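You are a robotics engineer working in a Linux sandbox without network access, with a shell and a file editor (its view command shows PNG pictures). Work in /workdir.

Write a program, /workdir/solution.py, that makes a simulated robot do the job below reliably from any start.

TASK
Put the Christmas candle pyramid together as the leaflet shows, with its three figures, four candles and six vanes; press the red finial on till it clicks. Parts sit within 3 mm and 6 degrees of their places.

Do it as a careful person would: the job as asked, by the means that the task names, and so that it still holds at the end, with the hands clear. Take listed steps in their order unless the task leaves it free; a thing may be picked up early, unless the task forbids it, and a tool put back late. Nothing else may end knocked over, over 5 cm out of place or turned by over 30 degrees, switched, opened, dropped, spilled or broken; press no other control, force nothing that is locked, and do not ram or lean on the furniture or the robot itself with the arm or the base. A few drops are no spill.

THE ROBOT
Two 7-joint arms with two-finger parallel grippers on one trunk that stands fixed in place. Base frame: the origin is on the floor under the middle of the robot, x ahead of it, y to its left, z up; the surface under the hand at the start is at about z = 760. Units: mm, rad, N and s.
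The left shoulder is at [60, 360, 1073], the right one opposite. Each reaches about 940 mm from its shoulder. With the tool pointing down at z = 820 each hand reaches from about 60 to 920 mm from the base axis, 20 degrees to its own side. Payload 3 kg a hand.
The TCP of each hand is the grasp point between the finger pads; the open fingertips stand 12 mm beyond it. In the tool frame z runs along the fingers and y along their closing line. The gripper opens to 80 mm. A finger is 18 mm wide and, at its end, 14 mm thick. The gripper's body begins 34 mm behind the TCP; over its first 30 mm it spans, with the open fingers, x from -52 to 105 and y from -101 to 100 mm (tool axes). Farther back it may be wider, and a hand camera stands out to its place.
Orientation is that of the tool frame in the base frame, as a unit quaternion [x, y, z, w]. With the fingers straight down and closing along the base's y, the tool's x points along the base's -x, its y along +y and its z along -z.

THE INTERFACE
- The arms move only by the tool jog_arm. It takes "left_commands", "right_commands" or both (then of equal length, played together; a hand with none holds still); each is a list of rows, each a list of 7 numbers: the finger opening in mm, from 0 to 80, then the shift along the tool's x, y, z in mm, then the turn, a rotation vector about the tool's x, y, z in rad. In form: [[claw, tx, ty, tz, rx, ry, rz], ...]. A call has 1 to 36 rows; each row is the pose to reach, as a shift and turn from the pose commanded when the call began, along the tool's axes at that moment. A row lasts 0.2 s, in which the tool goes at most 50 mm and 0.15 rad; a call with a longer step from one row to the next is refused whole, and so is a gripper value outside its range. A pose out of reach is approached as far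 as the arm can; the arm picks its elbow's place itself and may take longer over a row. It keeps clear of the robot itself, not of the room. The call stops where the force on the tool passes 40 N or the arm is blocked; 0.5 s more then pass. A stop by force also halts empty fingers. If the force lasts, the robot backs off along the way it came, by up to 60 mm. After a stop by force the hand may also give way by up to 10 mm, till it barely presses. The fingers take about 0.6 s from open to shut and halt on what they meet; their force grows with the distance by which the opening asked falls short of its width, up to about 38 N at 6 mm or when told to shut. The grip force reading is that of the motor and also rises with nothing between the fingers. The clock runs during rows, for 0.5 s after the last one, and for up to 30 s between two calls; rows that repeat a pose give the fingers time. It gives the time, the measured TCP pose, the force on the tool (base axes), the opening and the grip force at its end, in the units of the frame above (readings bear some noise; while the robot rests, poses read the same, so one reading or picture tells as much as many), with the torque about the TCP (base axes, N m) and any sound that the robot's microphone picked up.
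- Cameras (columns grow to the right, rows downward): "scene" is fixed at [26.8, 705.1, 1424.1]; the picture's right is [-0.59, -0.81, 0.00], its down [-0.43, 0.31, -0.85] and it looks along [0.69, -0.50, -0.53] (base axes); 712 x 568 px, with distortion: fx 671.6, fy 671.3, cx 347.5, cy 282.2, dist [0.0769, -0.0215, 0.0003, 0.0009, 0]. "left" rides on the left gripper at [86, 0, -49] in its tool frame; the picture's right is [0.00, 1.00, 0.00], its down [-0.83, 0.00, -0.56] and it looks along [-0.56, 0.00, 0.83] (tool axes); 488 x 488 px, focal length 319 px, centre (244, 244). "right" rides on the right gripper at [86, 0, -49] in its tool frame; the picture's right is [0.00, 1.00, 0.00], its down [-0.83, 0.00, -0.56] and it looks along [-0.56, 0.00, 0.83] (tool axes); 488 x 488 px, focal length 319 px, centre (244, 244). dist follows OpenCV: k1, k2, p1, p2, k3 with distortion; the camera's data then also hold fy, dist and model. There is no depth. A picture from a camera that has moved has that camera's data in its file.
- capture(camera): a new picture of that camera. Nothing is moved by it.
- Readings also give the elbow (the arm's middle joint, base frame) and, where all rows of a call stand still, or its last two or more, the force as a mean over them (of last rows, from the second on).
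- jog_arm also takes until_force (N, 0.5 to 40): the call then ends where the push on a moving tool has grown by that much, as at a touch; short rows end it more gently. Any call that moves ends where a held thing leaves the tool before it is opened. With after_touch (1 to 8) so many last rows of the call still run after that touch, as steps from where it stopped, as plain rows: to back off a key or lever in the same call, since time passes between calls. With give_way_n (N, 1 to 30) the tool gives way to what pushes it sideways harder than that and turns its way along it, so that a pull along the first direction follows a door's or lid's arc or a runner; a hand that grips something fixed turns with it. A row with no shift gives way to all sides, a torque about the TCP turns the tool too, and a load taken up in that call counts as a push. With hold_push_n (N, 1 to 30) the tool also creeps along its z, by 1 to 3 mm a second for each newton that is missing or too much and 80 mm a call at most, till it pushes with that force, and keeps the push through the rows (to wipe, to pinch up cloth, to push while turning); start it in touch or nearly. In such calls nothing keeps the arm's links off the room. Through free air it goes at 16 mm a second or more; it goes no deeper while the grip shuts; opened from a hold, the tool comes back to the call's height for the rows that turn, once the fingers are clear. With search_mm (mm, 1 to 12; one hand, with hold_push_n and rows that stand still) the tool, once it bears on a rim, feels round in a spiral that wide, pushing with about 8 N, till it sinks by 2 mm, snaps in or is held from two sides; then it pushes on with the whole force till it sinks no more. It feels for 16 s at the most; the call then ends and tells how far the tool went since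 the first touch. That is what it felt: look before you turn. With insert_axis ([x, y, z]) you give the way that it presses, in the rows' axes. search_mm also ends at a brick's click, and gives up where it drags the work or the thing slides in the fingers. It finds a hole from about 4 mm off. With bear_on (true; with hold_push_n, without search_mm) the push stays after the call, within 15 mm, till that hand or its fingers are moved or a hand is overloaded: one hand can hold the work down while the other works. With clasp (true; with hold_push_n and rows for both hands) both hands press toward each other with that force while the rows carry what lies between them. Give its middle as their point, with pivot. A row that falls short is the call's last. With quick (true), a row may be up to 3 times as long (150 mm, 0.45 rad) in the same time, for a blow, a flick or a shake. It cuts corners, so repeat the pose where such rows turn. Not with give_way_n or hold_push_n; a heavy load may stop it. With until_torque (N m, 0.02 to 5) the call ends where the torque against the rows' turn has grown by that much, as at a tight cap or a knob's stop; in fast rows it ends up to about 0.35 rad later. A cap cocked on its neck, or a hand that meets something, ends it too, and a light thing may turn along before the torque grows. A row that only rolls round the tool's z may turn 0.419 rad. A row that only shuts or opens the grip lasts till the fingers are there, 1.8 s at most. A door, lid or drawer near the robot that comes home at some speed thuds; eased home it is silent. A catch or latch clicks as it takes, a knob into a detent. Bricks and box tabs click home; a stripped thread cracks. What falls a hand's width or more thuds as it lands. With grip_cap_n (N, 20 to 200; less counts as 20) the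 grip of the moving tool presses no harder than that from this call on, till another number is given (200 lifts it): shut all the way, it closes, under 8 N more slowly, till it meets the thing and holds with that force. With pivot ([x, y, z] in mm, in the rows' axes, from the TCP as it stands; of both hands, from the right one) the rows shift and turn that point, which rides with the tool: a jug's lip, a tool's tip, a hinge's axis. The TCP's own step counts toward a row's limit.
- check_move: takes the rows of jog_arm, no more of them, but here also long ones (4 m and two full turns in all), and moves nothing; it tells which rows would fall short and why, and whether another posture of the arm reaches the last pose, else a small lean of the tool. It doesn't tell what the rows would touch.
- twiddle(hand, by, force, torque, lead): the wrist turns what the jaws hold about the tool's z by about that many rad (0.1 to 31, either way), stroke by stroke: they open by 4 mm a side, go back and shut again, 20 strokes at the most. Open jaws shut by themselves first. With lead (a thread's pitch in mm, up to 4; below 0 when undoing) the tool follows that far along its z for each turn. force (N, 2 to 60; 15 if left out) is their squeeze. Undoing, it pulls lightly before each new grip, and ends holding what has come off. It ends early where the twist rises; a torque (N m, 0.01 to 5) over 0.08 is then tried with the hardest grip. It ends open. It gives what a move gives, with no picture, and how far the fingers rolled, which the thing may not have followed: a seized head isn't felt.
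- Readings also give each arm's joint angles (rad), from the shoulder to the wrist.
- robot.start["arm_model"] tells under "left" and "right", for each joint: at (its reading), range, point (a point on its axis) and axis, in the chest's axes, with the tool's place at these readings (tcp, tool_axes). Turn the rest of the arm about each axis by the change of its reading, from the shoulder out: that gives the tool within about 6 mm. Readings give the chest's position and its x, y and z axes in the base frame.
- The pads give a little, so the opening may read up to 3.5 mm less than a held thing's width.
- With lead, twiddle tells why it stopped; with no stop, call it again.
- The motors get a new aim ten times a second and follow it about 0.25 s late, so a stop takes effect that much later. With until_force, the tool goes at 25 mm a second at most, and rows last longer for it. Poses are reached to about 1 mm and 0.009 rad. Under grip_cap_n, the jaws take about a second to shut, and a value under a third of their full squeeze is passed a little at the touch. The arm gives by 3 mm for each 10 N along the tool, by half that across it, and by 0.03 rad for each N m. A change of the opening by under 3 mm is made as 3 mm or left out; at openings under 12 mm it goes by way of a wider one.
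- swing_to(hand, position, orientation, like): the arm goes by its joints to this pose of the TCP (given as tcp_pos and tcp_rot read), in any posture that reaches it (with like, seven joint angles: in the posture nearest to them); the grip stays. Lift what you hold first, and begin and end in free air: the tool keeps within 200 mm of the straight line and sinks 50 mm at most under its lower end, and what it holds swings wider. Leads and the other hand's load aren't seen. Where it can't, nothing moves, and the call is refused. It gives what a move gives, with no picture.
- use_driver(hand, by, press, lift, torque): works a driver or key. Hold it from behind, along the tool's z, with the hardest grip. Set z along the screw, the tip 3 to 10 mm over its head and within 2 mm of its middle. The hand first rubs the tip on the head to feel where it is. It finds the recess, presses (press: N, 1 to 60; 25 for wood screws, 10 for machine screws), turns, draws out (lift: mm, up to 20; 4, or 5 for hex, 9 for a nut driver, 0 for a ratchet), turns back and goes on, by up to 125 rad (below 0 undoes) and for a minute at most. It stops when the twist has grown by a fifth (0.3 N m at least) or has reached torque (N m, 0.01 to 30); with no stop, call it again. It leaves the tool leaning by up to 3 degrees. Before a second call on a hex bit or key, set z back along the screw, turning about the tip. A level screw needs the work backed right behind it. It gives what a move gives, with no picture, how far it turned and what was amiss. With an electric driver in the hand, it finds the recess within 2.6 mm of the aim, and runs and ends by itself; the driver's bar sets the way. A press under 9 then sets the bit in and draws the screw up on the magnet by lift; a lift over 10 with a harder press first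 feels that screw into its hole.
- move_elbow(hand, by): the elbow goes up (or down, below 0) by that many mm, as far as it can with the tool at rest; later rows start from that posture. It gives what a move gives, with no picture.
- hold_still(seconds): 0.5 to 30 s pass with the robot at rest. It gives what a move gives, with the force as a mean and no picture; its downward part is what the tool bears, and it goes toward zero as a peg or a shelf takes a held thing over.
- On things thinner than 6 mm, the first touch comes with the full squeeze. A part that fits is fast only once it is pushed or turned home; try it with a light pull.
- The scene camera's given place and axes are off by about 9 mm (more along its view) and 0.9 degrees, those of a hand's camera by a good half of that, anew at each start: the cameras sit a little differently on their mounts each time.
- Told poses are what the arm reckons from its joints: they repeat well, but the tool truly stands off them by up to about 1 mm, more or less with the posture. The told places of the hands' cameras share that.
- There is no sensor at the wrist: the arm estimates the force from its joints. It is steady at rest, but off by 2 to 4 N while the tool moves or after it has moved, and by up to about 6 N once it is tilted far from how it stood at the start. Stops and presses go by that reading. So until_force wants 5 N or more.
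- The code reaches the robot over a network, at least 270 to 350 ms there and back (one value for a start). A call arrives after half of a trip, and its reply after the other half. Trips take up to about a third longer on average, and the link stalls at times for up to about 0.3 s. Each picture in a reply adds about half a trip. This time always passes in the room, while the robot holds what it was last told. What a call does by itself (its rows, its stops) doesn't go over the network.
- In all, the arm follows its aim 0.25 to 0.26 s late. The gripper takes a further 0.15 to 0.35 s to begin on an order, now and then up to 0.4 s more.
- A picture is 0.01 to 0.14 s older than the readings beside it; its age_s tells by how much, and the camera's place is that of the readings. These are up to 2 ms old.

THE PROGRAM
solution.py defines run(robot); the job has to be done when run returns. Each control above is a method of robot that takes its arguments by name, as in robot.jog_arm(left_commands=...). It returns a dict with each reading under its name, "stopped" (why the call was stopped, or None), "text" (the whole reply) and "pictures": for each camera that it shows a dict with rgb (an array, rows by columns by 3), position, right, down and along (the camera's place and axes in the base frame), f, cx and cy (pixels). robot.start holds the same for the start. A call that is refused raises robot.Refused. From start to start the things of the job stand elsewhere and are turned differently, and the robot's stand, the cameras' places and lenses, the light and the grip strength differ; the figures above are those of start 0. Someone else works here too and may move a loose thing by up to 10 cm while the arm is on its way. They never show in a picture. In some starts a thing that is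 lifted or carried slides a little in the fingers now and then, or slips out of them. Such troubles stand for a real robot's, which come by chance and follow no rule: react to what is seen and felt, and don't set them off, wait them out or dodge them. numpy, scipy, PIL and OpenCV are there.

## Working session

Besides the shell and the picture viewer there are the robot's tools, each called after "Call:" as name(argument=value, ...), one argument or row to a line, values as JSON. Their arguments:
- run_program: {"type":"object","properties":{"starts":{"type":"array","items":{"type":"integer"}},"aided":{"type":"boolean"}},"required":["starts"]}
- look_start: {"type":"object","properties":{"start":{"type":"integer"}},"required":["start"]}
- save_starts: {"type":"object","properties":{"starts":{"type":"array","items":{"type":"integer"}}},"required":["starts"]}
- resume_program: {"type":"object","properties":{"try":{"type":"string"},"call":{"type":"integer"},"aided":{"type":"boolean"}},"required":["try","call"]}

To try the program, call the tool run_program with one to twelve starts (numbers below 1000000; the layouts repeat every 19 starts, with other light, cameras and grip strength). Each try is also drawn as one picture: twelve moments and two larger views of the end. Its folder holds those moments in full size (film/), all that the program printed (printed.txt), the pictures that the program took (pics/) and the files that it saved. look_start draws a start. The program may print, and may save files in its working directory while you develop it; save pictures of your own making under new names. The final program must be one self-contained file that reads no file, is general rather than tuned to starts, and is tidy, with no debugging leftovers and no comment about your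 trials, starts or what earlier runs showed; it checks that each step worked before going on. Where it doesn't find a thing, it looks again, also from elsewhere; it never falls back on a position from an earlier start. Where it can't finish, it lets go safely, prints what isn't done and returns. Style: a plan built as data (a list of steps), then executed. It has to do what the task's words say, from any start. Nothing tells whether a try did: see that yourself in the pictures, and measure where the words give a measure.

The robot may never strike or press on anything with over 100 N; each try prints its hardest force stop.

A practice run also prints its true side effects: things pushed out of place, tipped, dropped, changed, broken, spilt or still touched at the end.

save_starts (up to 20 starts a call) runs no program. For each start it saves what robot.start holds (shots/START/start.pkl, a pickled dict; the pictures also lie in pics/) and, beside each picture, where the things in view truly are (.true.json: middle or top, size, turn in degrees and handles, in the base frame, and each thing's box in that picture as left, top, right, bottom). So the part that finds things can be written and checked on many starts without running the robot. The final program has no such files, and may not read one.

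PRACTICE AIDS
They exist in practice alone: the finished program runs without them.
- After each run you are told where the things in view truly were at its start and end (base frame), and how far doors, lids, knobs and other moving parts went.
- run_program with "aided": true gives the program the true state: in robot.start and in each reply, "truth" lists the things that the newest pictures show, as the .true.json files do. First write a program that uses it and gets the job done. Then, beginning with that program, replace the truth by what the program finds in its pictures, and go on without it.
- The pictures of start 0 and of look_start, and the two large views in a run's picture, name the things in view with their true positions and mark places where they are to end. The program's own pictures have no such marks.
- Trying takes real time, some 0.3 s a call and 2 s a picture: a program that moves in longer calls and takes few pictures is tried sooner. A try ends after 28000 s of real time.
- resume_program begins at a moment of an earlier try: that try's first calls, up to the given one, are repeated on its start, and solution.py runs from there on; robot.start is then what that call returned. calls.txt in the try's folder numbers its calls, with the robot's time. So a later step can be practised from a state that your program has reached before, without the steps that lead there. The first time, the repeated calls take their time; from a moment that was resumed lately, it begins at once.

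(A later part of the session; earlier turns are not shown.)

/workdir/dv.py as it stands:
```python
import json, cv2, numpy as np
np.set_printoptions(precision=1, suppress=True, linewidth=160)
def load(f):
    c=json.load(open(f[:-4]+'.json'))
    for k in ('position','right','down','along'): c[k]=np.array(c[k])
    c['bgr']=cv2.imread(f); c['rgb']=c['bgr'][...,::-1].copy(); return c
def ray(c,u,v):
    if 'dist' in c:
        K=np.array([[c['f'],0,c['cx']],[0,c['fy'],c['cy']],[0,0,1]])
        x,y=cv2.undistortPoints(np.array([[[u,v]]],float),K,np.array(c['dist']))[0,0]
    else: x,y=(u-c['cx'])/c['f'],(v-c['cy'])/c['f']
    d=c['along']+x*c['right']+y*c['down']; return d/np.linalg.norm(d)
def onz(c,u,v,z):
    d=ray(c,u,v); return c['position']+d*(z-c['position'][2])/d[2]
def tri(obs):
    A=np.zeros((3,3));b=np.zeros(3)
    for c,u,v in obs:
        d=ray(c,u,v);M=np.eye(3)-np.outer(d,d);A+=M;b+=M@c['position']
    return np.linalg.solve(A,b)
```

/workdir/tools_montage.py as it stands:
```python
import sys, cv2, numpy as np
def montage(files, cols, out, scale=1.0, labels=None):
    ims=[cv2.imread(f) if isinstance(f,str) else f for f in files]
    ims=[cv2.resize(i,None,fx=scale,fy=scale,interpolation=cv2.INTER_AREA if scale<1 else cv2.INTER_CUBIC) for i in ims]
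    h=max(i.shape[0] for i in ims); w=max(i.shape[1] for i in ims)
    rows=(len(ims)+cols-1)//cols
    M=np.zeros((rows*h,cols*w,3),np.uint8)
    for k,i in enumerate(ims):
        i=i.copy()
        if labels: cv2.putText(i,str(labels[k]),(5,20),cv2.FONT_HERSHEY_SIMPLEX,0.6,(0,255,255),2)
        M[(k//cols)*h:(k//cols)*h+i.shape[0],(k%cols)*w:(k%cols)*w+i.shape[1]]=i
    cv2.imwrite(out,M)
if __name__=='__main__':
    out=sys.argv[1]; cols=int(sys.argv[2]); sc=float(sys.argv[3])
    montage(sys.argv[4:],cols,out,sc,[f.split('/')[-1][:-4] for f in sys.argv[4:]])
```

Call:
run_program(
  starts=[0],
)

```text
start 0: the program ran to its end; ended at 72 s after 51 calls; force stops 0; side effects: none; picture: runs/008_start0/film.png
truly, at the start (base frame, mm): pyramid base middle [770.0, 120.0, 776.0], turned -90.0 degrees; pyramid turntable middle [700.0, 350.0, 785.0], turned -90.0 degrees; pyramid spindle middle [848.0, 513.0, 874.0], turned -90.0 degrees; little bear middle [791.0, 492.0, 786.0], turned -11.0 degrees; little spruce middle [571.0, 406.0, 793.0], turned -41.0 degrees; little spruce middle [711.0, 443.0, 803.0], turned -23.0 degrees; turned pillar middle [848.0, 557.0, 849.0], turned -90.0 degrees; turned pillar middle [848.0, 469.0, 849.0], turned -90.0 degrees; cross beam middle [636.0, -262.0, 776.0], turned 107.0 degrees; pyramid candle middle [848.0, 425.0, 807.0], turned -90.0 degrees; pyramid candle middle [848.0, 381.0, 807.0], turned -90.0 degrees; pyramid candle middle [848.0, 337.0, 807.0], turned -90.0 degrees; pyramid candle middle [848.0, 293.0, 807.0], turned -90.0 degrees; rotor hub middle [630.0, -90.0, 783.0], turned -82.0 degrees; rotor vane middle [814.0, -53.0, 789.0], turned -2.0 degrees; rotor vane middle [813.0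, -104.0, 789.0], turned -2.0 degrees
truly, at the end (base frame, mm): pyramid base middle [770.0, 120.0, 776.0], turned -90.0 degrees; pyramid turntable middle [700.0, 350.0, 785.0], turned -90.0 degrees; pyramid spindle middle [848.0, 513.0, 874.0], turned -90.0 degrees; little bear middle [791.0, 492.0, 786.0], turned -11.0 degrees; little spruce middle [571.0, 406.0, 793.0], turned -41.0 degrees; little spruce middle [711.0, 443.0, 803.0], turned -23.0 degrees; turned pillar middle [848.0, 557.0, 849.0], turned -90.0 degrees; turned pillar middle [848.0, 469.0, 849.0], turned -90.0 degrees; cross beam middle [636.0, -262.0, 776.0], turned 107.0 degrees; pyramid candle middle [848.0, 425.0, 807.0], turned -90.0 degrees; pyramid candle middle [848.0, 381.0, 807.0], turned -90.0 degrees; rotor hub middle [630.0, -90.0, 783.0], turned -82.0 degrees; rotor vane middle [814.0, -53.0, 789.0], turned -2.0 degrees; rotor vane middle [813.0, -104.0, 789.0], turned -2.0 degrees; rotor vane middle [811.0, -155.0, 789.0], turned -2.0 degrees; rotor vane middle [810.0, -206.0, 789.0], turned -2.0 degrees
79.7
59.5
39.6
19.7
11.5
0.0
```

```bash
cd /workdir; python3 -c "
from tools_montage import *
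import glob
f=sorted(glob.glob('runs/008_start0/pics/*_right.png'))[1:]+sorted(glob.glob('runs/008_start0/pics/*_left.png'))[1:]
n=[x.split('/')[-1][:5] for x in f]; print(n)
s=[0,1,2,4,5,6,7,8,9,11,12,14]
montage([cv2.imread(f[i])[::-1,::-1] for i in s],4,'tmp/a.png',0.98,[n[i] for i in s])
"
```

```text
['006_r', '008_r', '011_r', '014_r', '017_r', '020_r', '024_r', '026_r', '031_r', '033_r', '036_r', '038_r', '045_l', '048_l', '052_l', '055_l', '059_l', '062_l']
```

View /workdir/tmp/a.png

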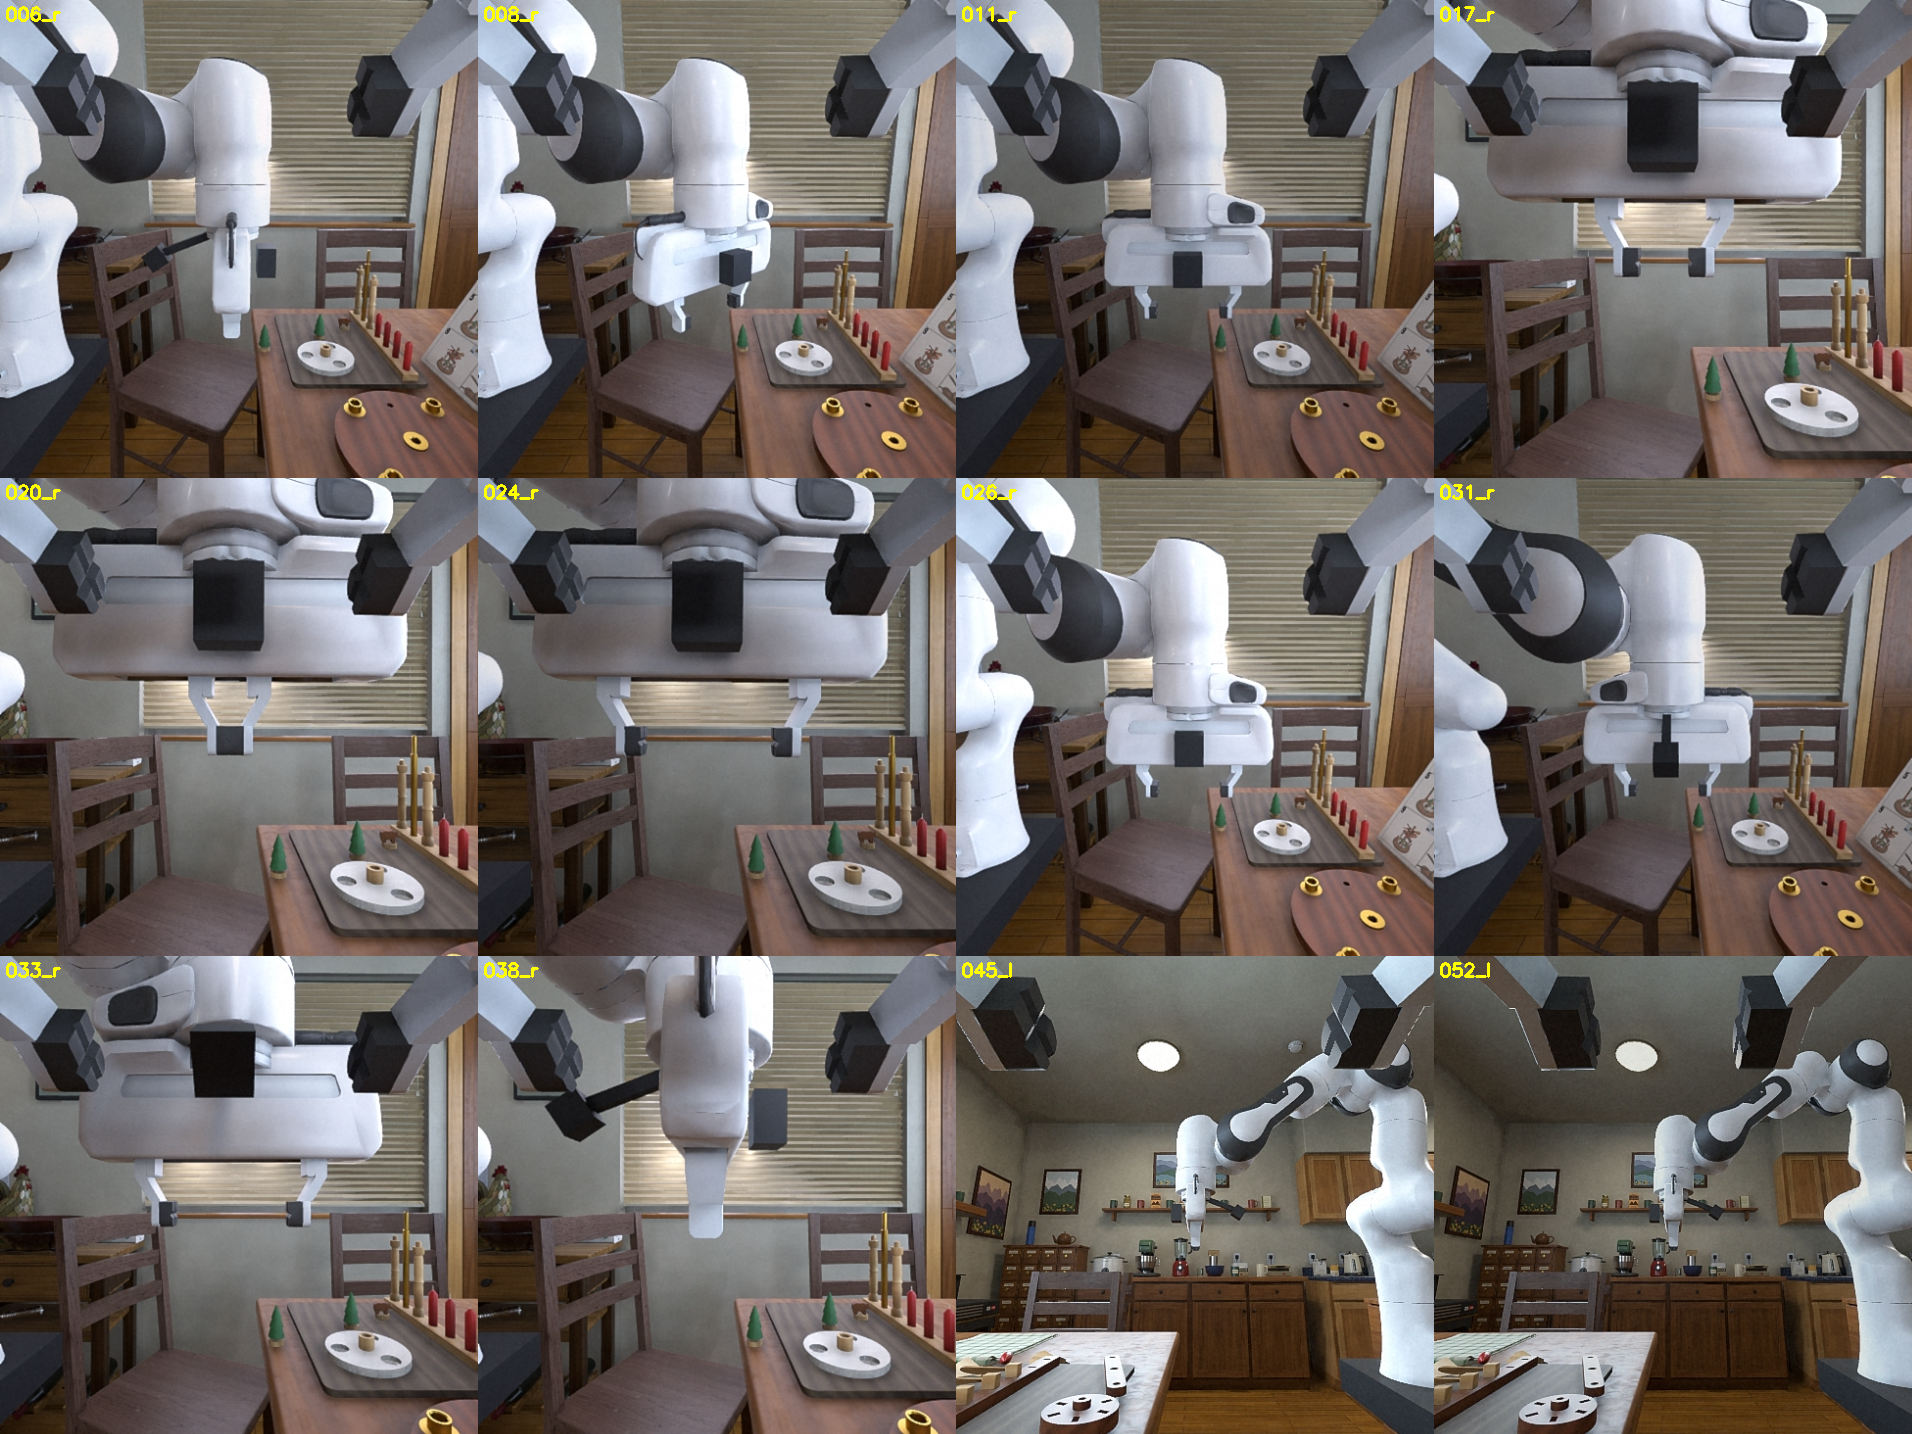

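```bash
cd /workdir; cat > ba.py <<'E'
import glob, sys, pickle, itertools
from dv import *
from scipy.optimize import least_squares
from scipy.spatial.transform import Rotation as Rot
def run(files):
    C=[load(f) for f in files]; sift=cv2.SIFT_create(contrastThreshold=0.02)
    mask=np.full((488,488),255,np.uint8); mask[335:,:140]=0; mask[335:,365:]=0
    for c in C:
        c['R']=Rot.from_matrix(np.stack([c['right'],c['down'],c['along']],1)).as_matrix()
        k,d=sift.detectAndCompute(cv2.resize(cv2.cvtColor(c['bgr'],cv2.COLOR_BGR2GRAY),None,fx=1,fy=1),mask); c['k']=np.array([x.pt for x in k])-0.25; c['d']=d
    I,J,A,B=[],[],[],[]
    for i,j in itertools.combinations(range(len(C)),2):
        if np.linalg.norm(C[i]['position']-C[j]['position'])<25: continue
        m=cv2.BFMatcher().knnMatch(C[i]['d'],C[j]['d'],k=2)
        for a,b in m:
            if a.distance<0.7*b.distance: I.append(i);J.append(j);A.append(C[i]['k'][a.queryIdx]);B.append(C[j]['k'][a.trainIdx])
    I,J,A,B=map(np.array,(I,J,A,B)); n=len(C)
    P0=np.array([c['position'] for c in C]);R0=np.array([c['R'] for c in C])
    def cams(x):
        e=x[9:].reshape(n,6)
        return P0+R0@x[:3]+e[:,:3], Rot.from_rotvec(e[:,3:]/1000).as_matrix()@R0@Rot.from_rotvec(x[3:6]/1000).as_matrix()
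    def res(x):
        P,R=cams(x); f=318.8+x[6]
        a=np.einsum('nij,nj->ni',R[I],np.c_[(A-243.5-x[7:9])/f,np.ones(len(A))]); b=np.einsum('nij,nj->ni',R[J],np.c_[(B-243.5-x[7:9])/f,np.ones(len(A))])
        t=P[J]-P[I]; na=np.cross(t,a); nb=np.cross(t,b)
        la=np.einsum('nji,nj->ni',R[J],na)[:,:2]; lb=np.einsum('nji,nj->ni',R[I],nb)[:,:2]
        return f*(na*b).sum(1)/np.sqrt((la**2).sum(1)+(lb**2).sum(1))
    x=np.zeros(9+6*n); sig=np.r_[[6]*3,[10]*3,2,1,1,np.tile([.5]*3+[1.]*3,n)]
    for s in (6,4,2,1,.7,.5,.4,.4,.4):
        r=res(x); w=1/(1+(r/s)**2)**2/0.4**2
        Jm=np.stack([(res(x+np.eye(len(x))[k]*1e-3)-r)/1e-3 for k in range(len(x))],1)
        H=Jm.T@(Jm*w[:,None])+np.diag(sig**-2.); x=x-np.linalg.solve(H,Jm.T@(w*r)+x/sig**2)
    r=res(x); sd=np.sqrt(np.diag(np.linalg.inv(H))); np.set_printoptions(precision=2)
    print(len(r),(abs(r)<1).sum(),np.median(abs(r[abs(r)<1])),'\nx',x[:9],'\nsd',sd[:9],'\nview rms',x[9:].reshape(n,6).std(0))
    return x[:9]
out={}
for s in ('left','right'):
    fs=sorted(glob.glob(f'runs/007_start0/pics/*_{s}.png'))
    if s=='left': fs+=sorted(glob.glob('runs/006_start0/pics/*_left.png'))[1::2]
    out[s]=run(fs)
pickle.dump(out,open('tmp/ba0.pkl','wb'))
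E
time python3 ba.py
```

```text
7327 2944 0.15722597869692234 
x [-1.54 -3.24  8.54 -3.2   2.11  2.4  -0.27  0.27  0.27] 
sd [0.15 0.19 0.37 0.73 0.61 0.62 0.34 0.22 0.27] 
view rms [0.29 0.19 0.17 0.31 0.34 0.34]
5277 852 0.21756407110509549 
x [-1.23  1.04 -0.78  0.94 -8.58 -4.71 -0.65  1.7  -0.06] 
sd [0.18 0.39 0.53 1.37 1.16 0.78 0.4  0.4  0.53] 
view rms [0.47 0.37 0.28 0.32 0.31 0.3 ]
real	0m12.744s
user	0m15.411s
sys	0m0.721s
```

```bash
cd /workdir; cat >> dv.py <<'E'
import pickle
from scipy.spatial.transform import Rotation as Rot
def load0(f):
    c=load(f); x=pickle.load(open('/workdir/tmp/ba0.pkl','rb'))['left' if 'left' in f else 'right']
    R=Rot.from_matrix(np.stack([c['right'],c['down'],c['along']],1)).as_matrix()
    c['position']=c['position']+R@x[:3]; R=R@Rot.from_rotvec(x[3:6]/1000).as_matrix()
    c['right'],c['down'],c['along']=R.T; c['cx']=243.5+x[7]; c['cy']=243.5+x[8]; c['f']+=x[6]; return c
def ortho(c,o,ex,ey,u0,u1,v0,v1,s=6,grid=10):
    """picture re-projected on the plane o+u*ex+v*ey (v upward), s px per mm, with a grid"""
    u=np.arange(u0,u1,1/s); v=np.arange(v1,v0,-1/s); U,V=np.meshgrid(u,v)
    P=np.array(o,float)+U[...,None]*np.array(ex,float)+V[...,None]*np.array(ey,float)-c['position']
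    z=P@c['along']; im=cv2.remap(c['bgr'],(c['cx']+c['f']*(P@c['right'])/z).astype('f4'),(c['cy']+c['f']*(P@c['down'])/z).astype('f4'),cv2.INTER_CUBIC)
    im=(255*(im/255.)**0.75).astype('u1'); o2=im.copy()
    for a in np.arange(np.ceil(u0/grid)*grid,u1,grid):
        x=int(round((a-u0)*s)); cv2.line(o2,(x,0),(x,im.shape[0]),(255,255,0),1); cv2.putText(im,'%d'%a,(x+1,11),0,0.4,(0,255,255),1)
    for a in np.arange(np.ceil(v0/grid)*grid,v1,grid):
        y=int(round((v1-a)*s)); cv2.line(o2,(0,y),(im.shape[1],y),(255,255,0),1); cv2.putText(im,'%d'%a,(0,y-2),0,0.4,(0,255,255),1)
    return cv2.addWeighted(im,0.7,o2,0.3,0)
def hcat(ims,out):
    h=max(i.shape[0] for i in ims); M=np.hstack([np.pad(i,((0,h-i.shape[0]),(0,4),(0,0))) for i in ims])
    if out: cv2.imwrite(out,M)
    return M
def vcat(ims,out):
    w=max(i.shape[1] for i in ims); M=np.vstack([np.pad(i,((0,4),(0,w-i.shape[1]),(0,0))) for i in ims])
    if out: cv2.imwrite(out,M)
    return M
E
python3 - <<'E'
from dv import *
L=lambda n:load0(f'runs/007_start0/pics/{n:03d}_left.png'); R=lambda n:load0(f'runs/007_start0/pics/{n:03d}_right.png')
k=1952/1932
print('hole',tri([(L(21),393.5*k,244.5*k),(L(28),1351*k-976,267*k),(L(38),245*k,734*k-488),(L(30),1893*k-1464,248*k)]))
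print('bearing',tri([(L(21),243*k,249*k),(L(28),1250*k-976,348*k),(L(38),167*k,847*k-488)]))
print('cup',tri([(L(21),424*k,117*k),(L(28),1208*k-976,256*k),(L(38),44*k,703*k-488),(L(23),736*k-488,256*k)]))
print('tt boss',tri([(L(43),727*k-488,750*k-488),(L(45),1210*k-976,739*k-488),(L(47),1695*k-1464,751*k-488)]))
print('tt rec',tri([(L(43),727*k-488,654*k-488),(L(45),1181*k-976,655*k-488),(L(47),1637*k-1464,677*k-488)]))
def side(c,o,u,v0,v1,s):
    d=np.array(o,float)-c['position']; d[2]=0; d/=np.linalg.norm(d)
    return ortho(c,o,[d[1],-d[0],0],[0,0,1],-u,u,v0,v1,s)
a=hcat([side(L(52),[571,406,760],20,-5,72,6),side(L(62),[848,381,770],14,0,85,6),side(L(74),[848,469,770],16,60,165,6),side(L(69),[848,469,770],16,0,105,6),side(L(74),[848,513,770],14,110,215,6),
 ortho(L(21),[770,120,778],[0,-1,0],[1,0,0],-100,20,-90,15,6),ortho(L(45),[700,350,780],[0,-1,0],[1,0,0],-15,50,-62,40,6)],'tmp/a.png')
E
```

```text
hole [770.6 198.5 778.9]
bearing [770.7 120.5 782.3]
cup [704.4 186.1 793.2]
tt boss [700.8 350.8 799.6]
tt rec [660.4 350.6 780.9]
```

View /workdir/tmp/a.png

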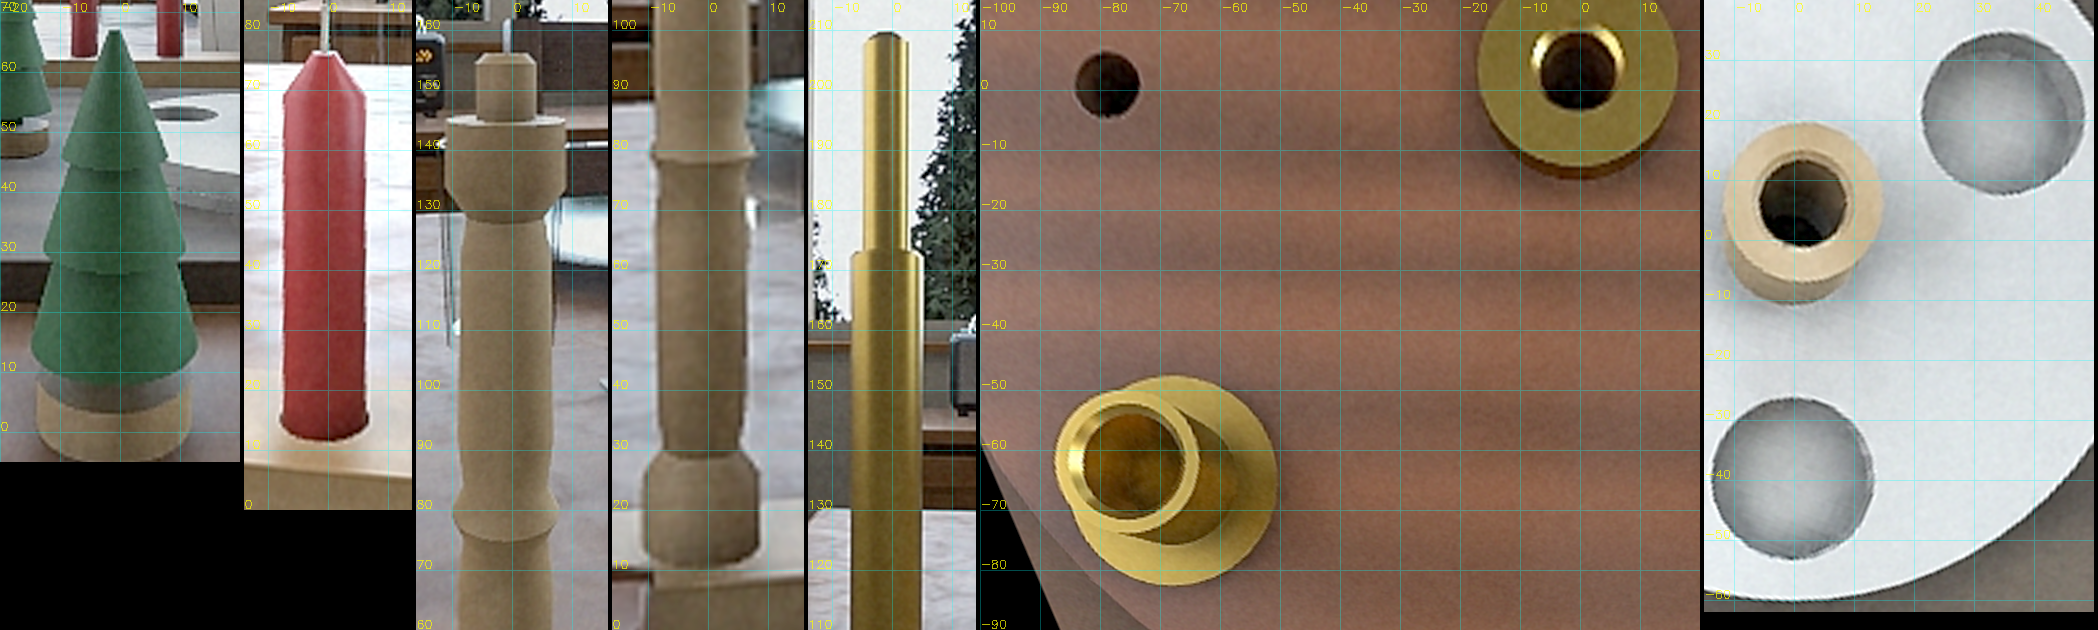

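```bash
cd /workdir; python3 - <<'E'
from dv import *
L=lambda n:load0(f'runs/007_start0/pics/{n:03d}_left.png'); R=lambda n:load0(f'runs/007_start0/pics/{n:03d}_right.png')
idx=[90,93,95,102,109,112,114,116,119,124,128,131,135,138,142,147]
def M(n,x,y):
    i=idx.index(n); return (R(n),(x-480*(i%4)+.5)/1.2+44-.5,(y-432*(i//4)+.5)/1.2+40-.5)
print('hub boss',tri([M(90,254.5,262),M(93,735,251),M(95,1213,270)]))
print('hub slot',tri([M(90,167.5,257),M(93,647,228),M(95,1131,229.5)]))
print('beam',[onz(*M(102,*p),782) for p in ((1539,214),(1690,245),(1829,273))])
print('rack slots',[onz(*M(124,*p),784) for p in ((682,1115),(825,1119))], tri([M(124,682,1115),M(142,1373,1567),M(147,1823,1484)]))
print('fin tip',tri([M(135,256,1567),M(138,723,1561),M(142,1295,1699),M(128,1010,1138)]),'fin base',tri([M(135,150,1598),M(138,626,1503)]))
print('block top',tri([M(109,184,654),M(112,660,673),M(114,1225,594),M(119,234,1182)]))
print('tenon tip',tri([M(128,1114,1097),M(131,1640,1018),M(138,811,1611),M(135,388,1518)]), 'blade tip',tri([M(135,312,1698),M(138,611,1679)]))
r1=hcat([ortho(R(93),[630,-90,786],[0,-1,0],[1,0,0],-45,45,-45,45,6), ortho(R(100),[636,-262,782],[np.cos(np.radians(107)),np.sin(np.radians(107)),0],[-np.sin(np.radians(107)),np.cos(np.radians(107)),0],-15,100,-25,25,6),
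 ortho(R(138),[860,-310,777],[0,-1,0],[1,0,0],-40,40,-40,40,7)],None)
r2=hcat([ortho(R(138),[840,-245,781],[0,-1,0],[1,0,0],-40,50,-35,75,6),ortho(R(116),[778,-161,784],[1,0,0],[0,0,1],-15,90,-15,50,6),ortho(R(109),[778,-155,802],[0,-1,0],[1,0,0],-30,30,-20,90,6)],None)
vcat([r1,r2],'tmp/a.png')
E
```

```text
hub boss [630.5 -87.8 796.4]
hub slot [ 635.  -117.5  787.1]
beam [array([ 658.4, -334.5,  782. ]), array([ 636.5, -260.3,  782. ]), array([ 614. , -185.7,  782. ])]
rack slots [array([ 771.9, -305.5,  784. ]), array([ 773.3, -253.7,  784. ])] [ 770.1 -305.5  787.1]
fin tip [ 855.1 -317.3  779.7] fin base [ 864.6 -352.2  785.3]
block top [ 776.3 -144.5  810.9]
tenon tip [ 840.2 -275.4  773.2] blade tip [ 918.9 -293.   785.2]
```

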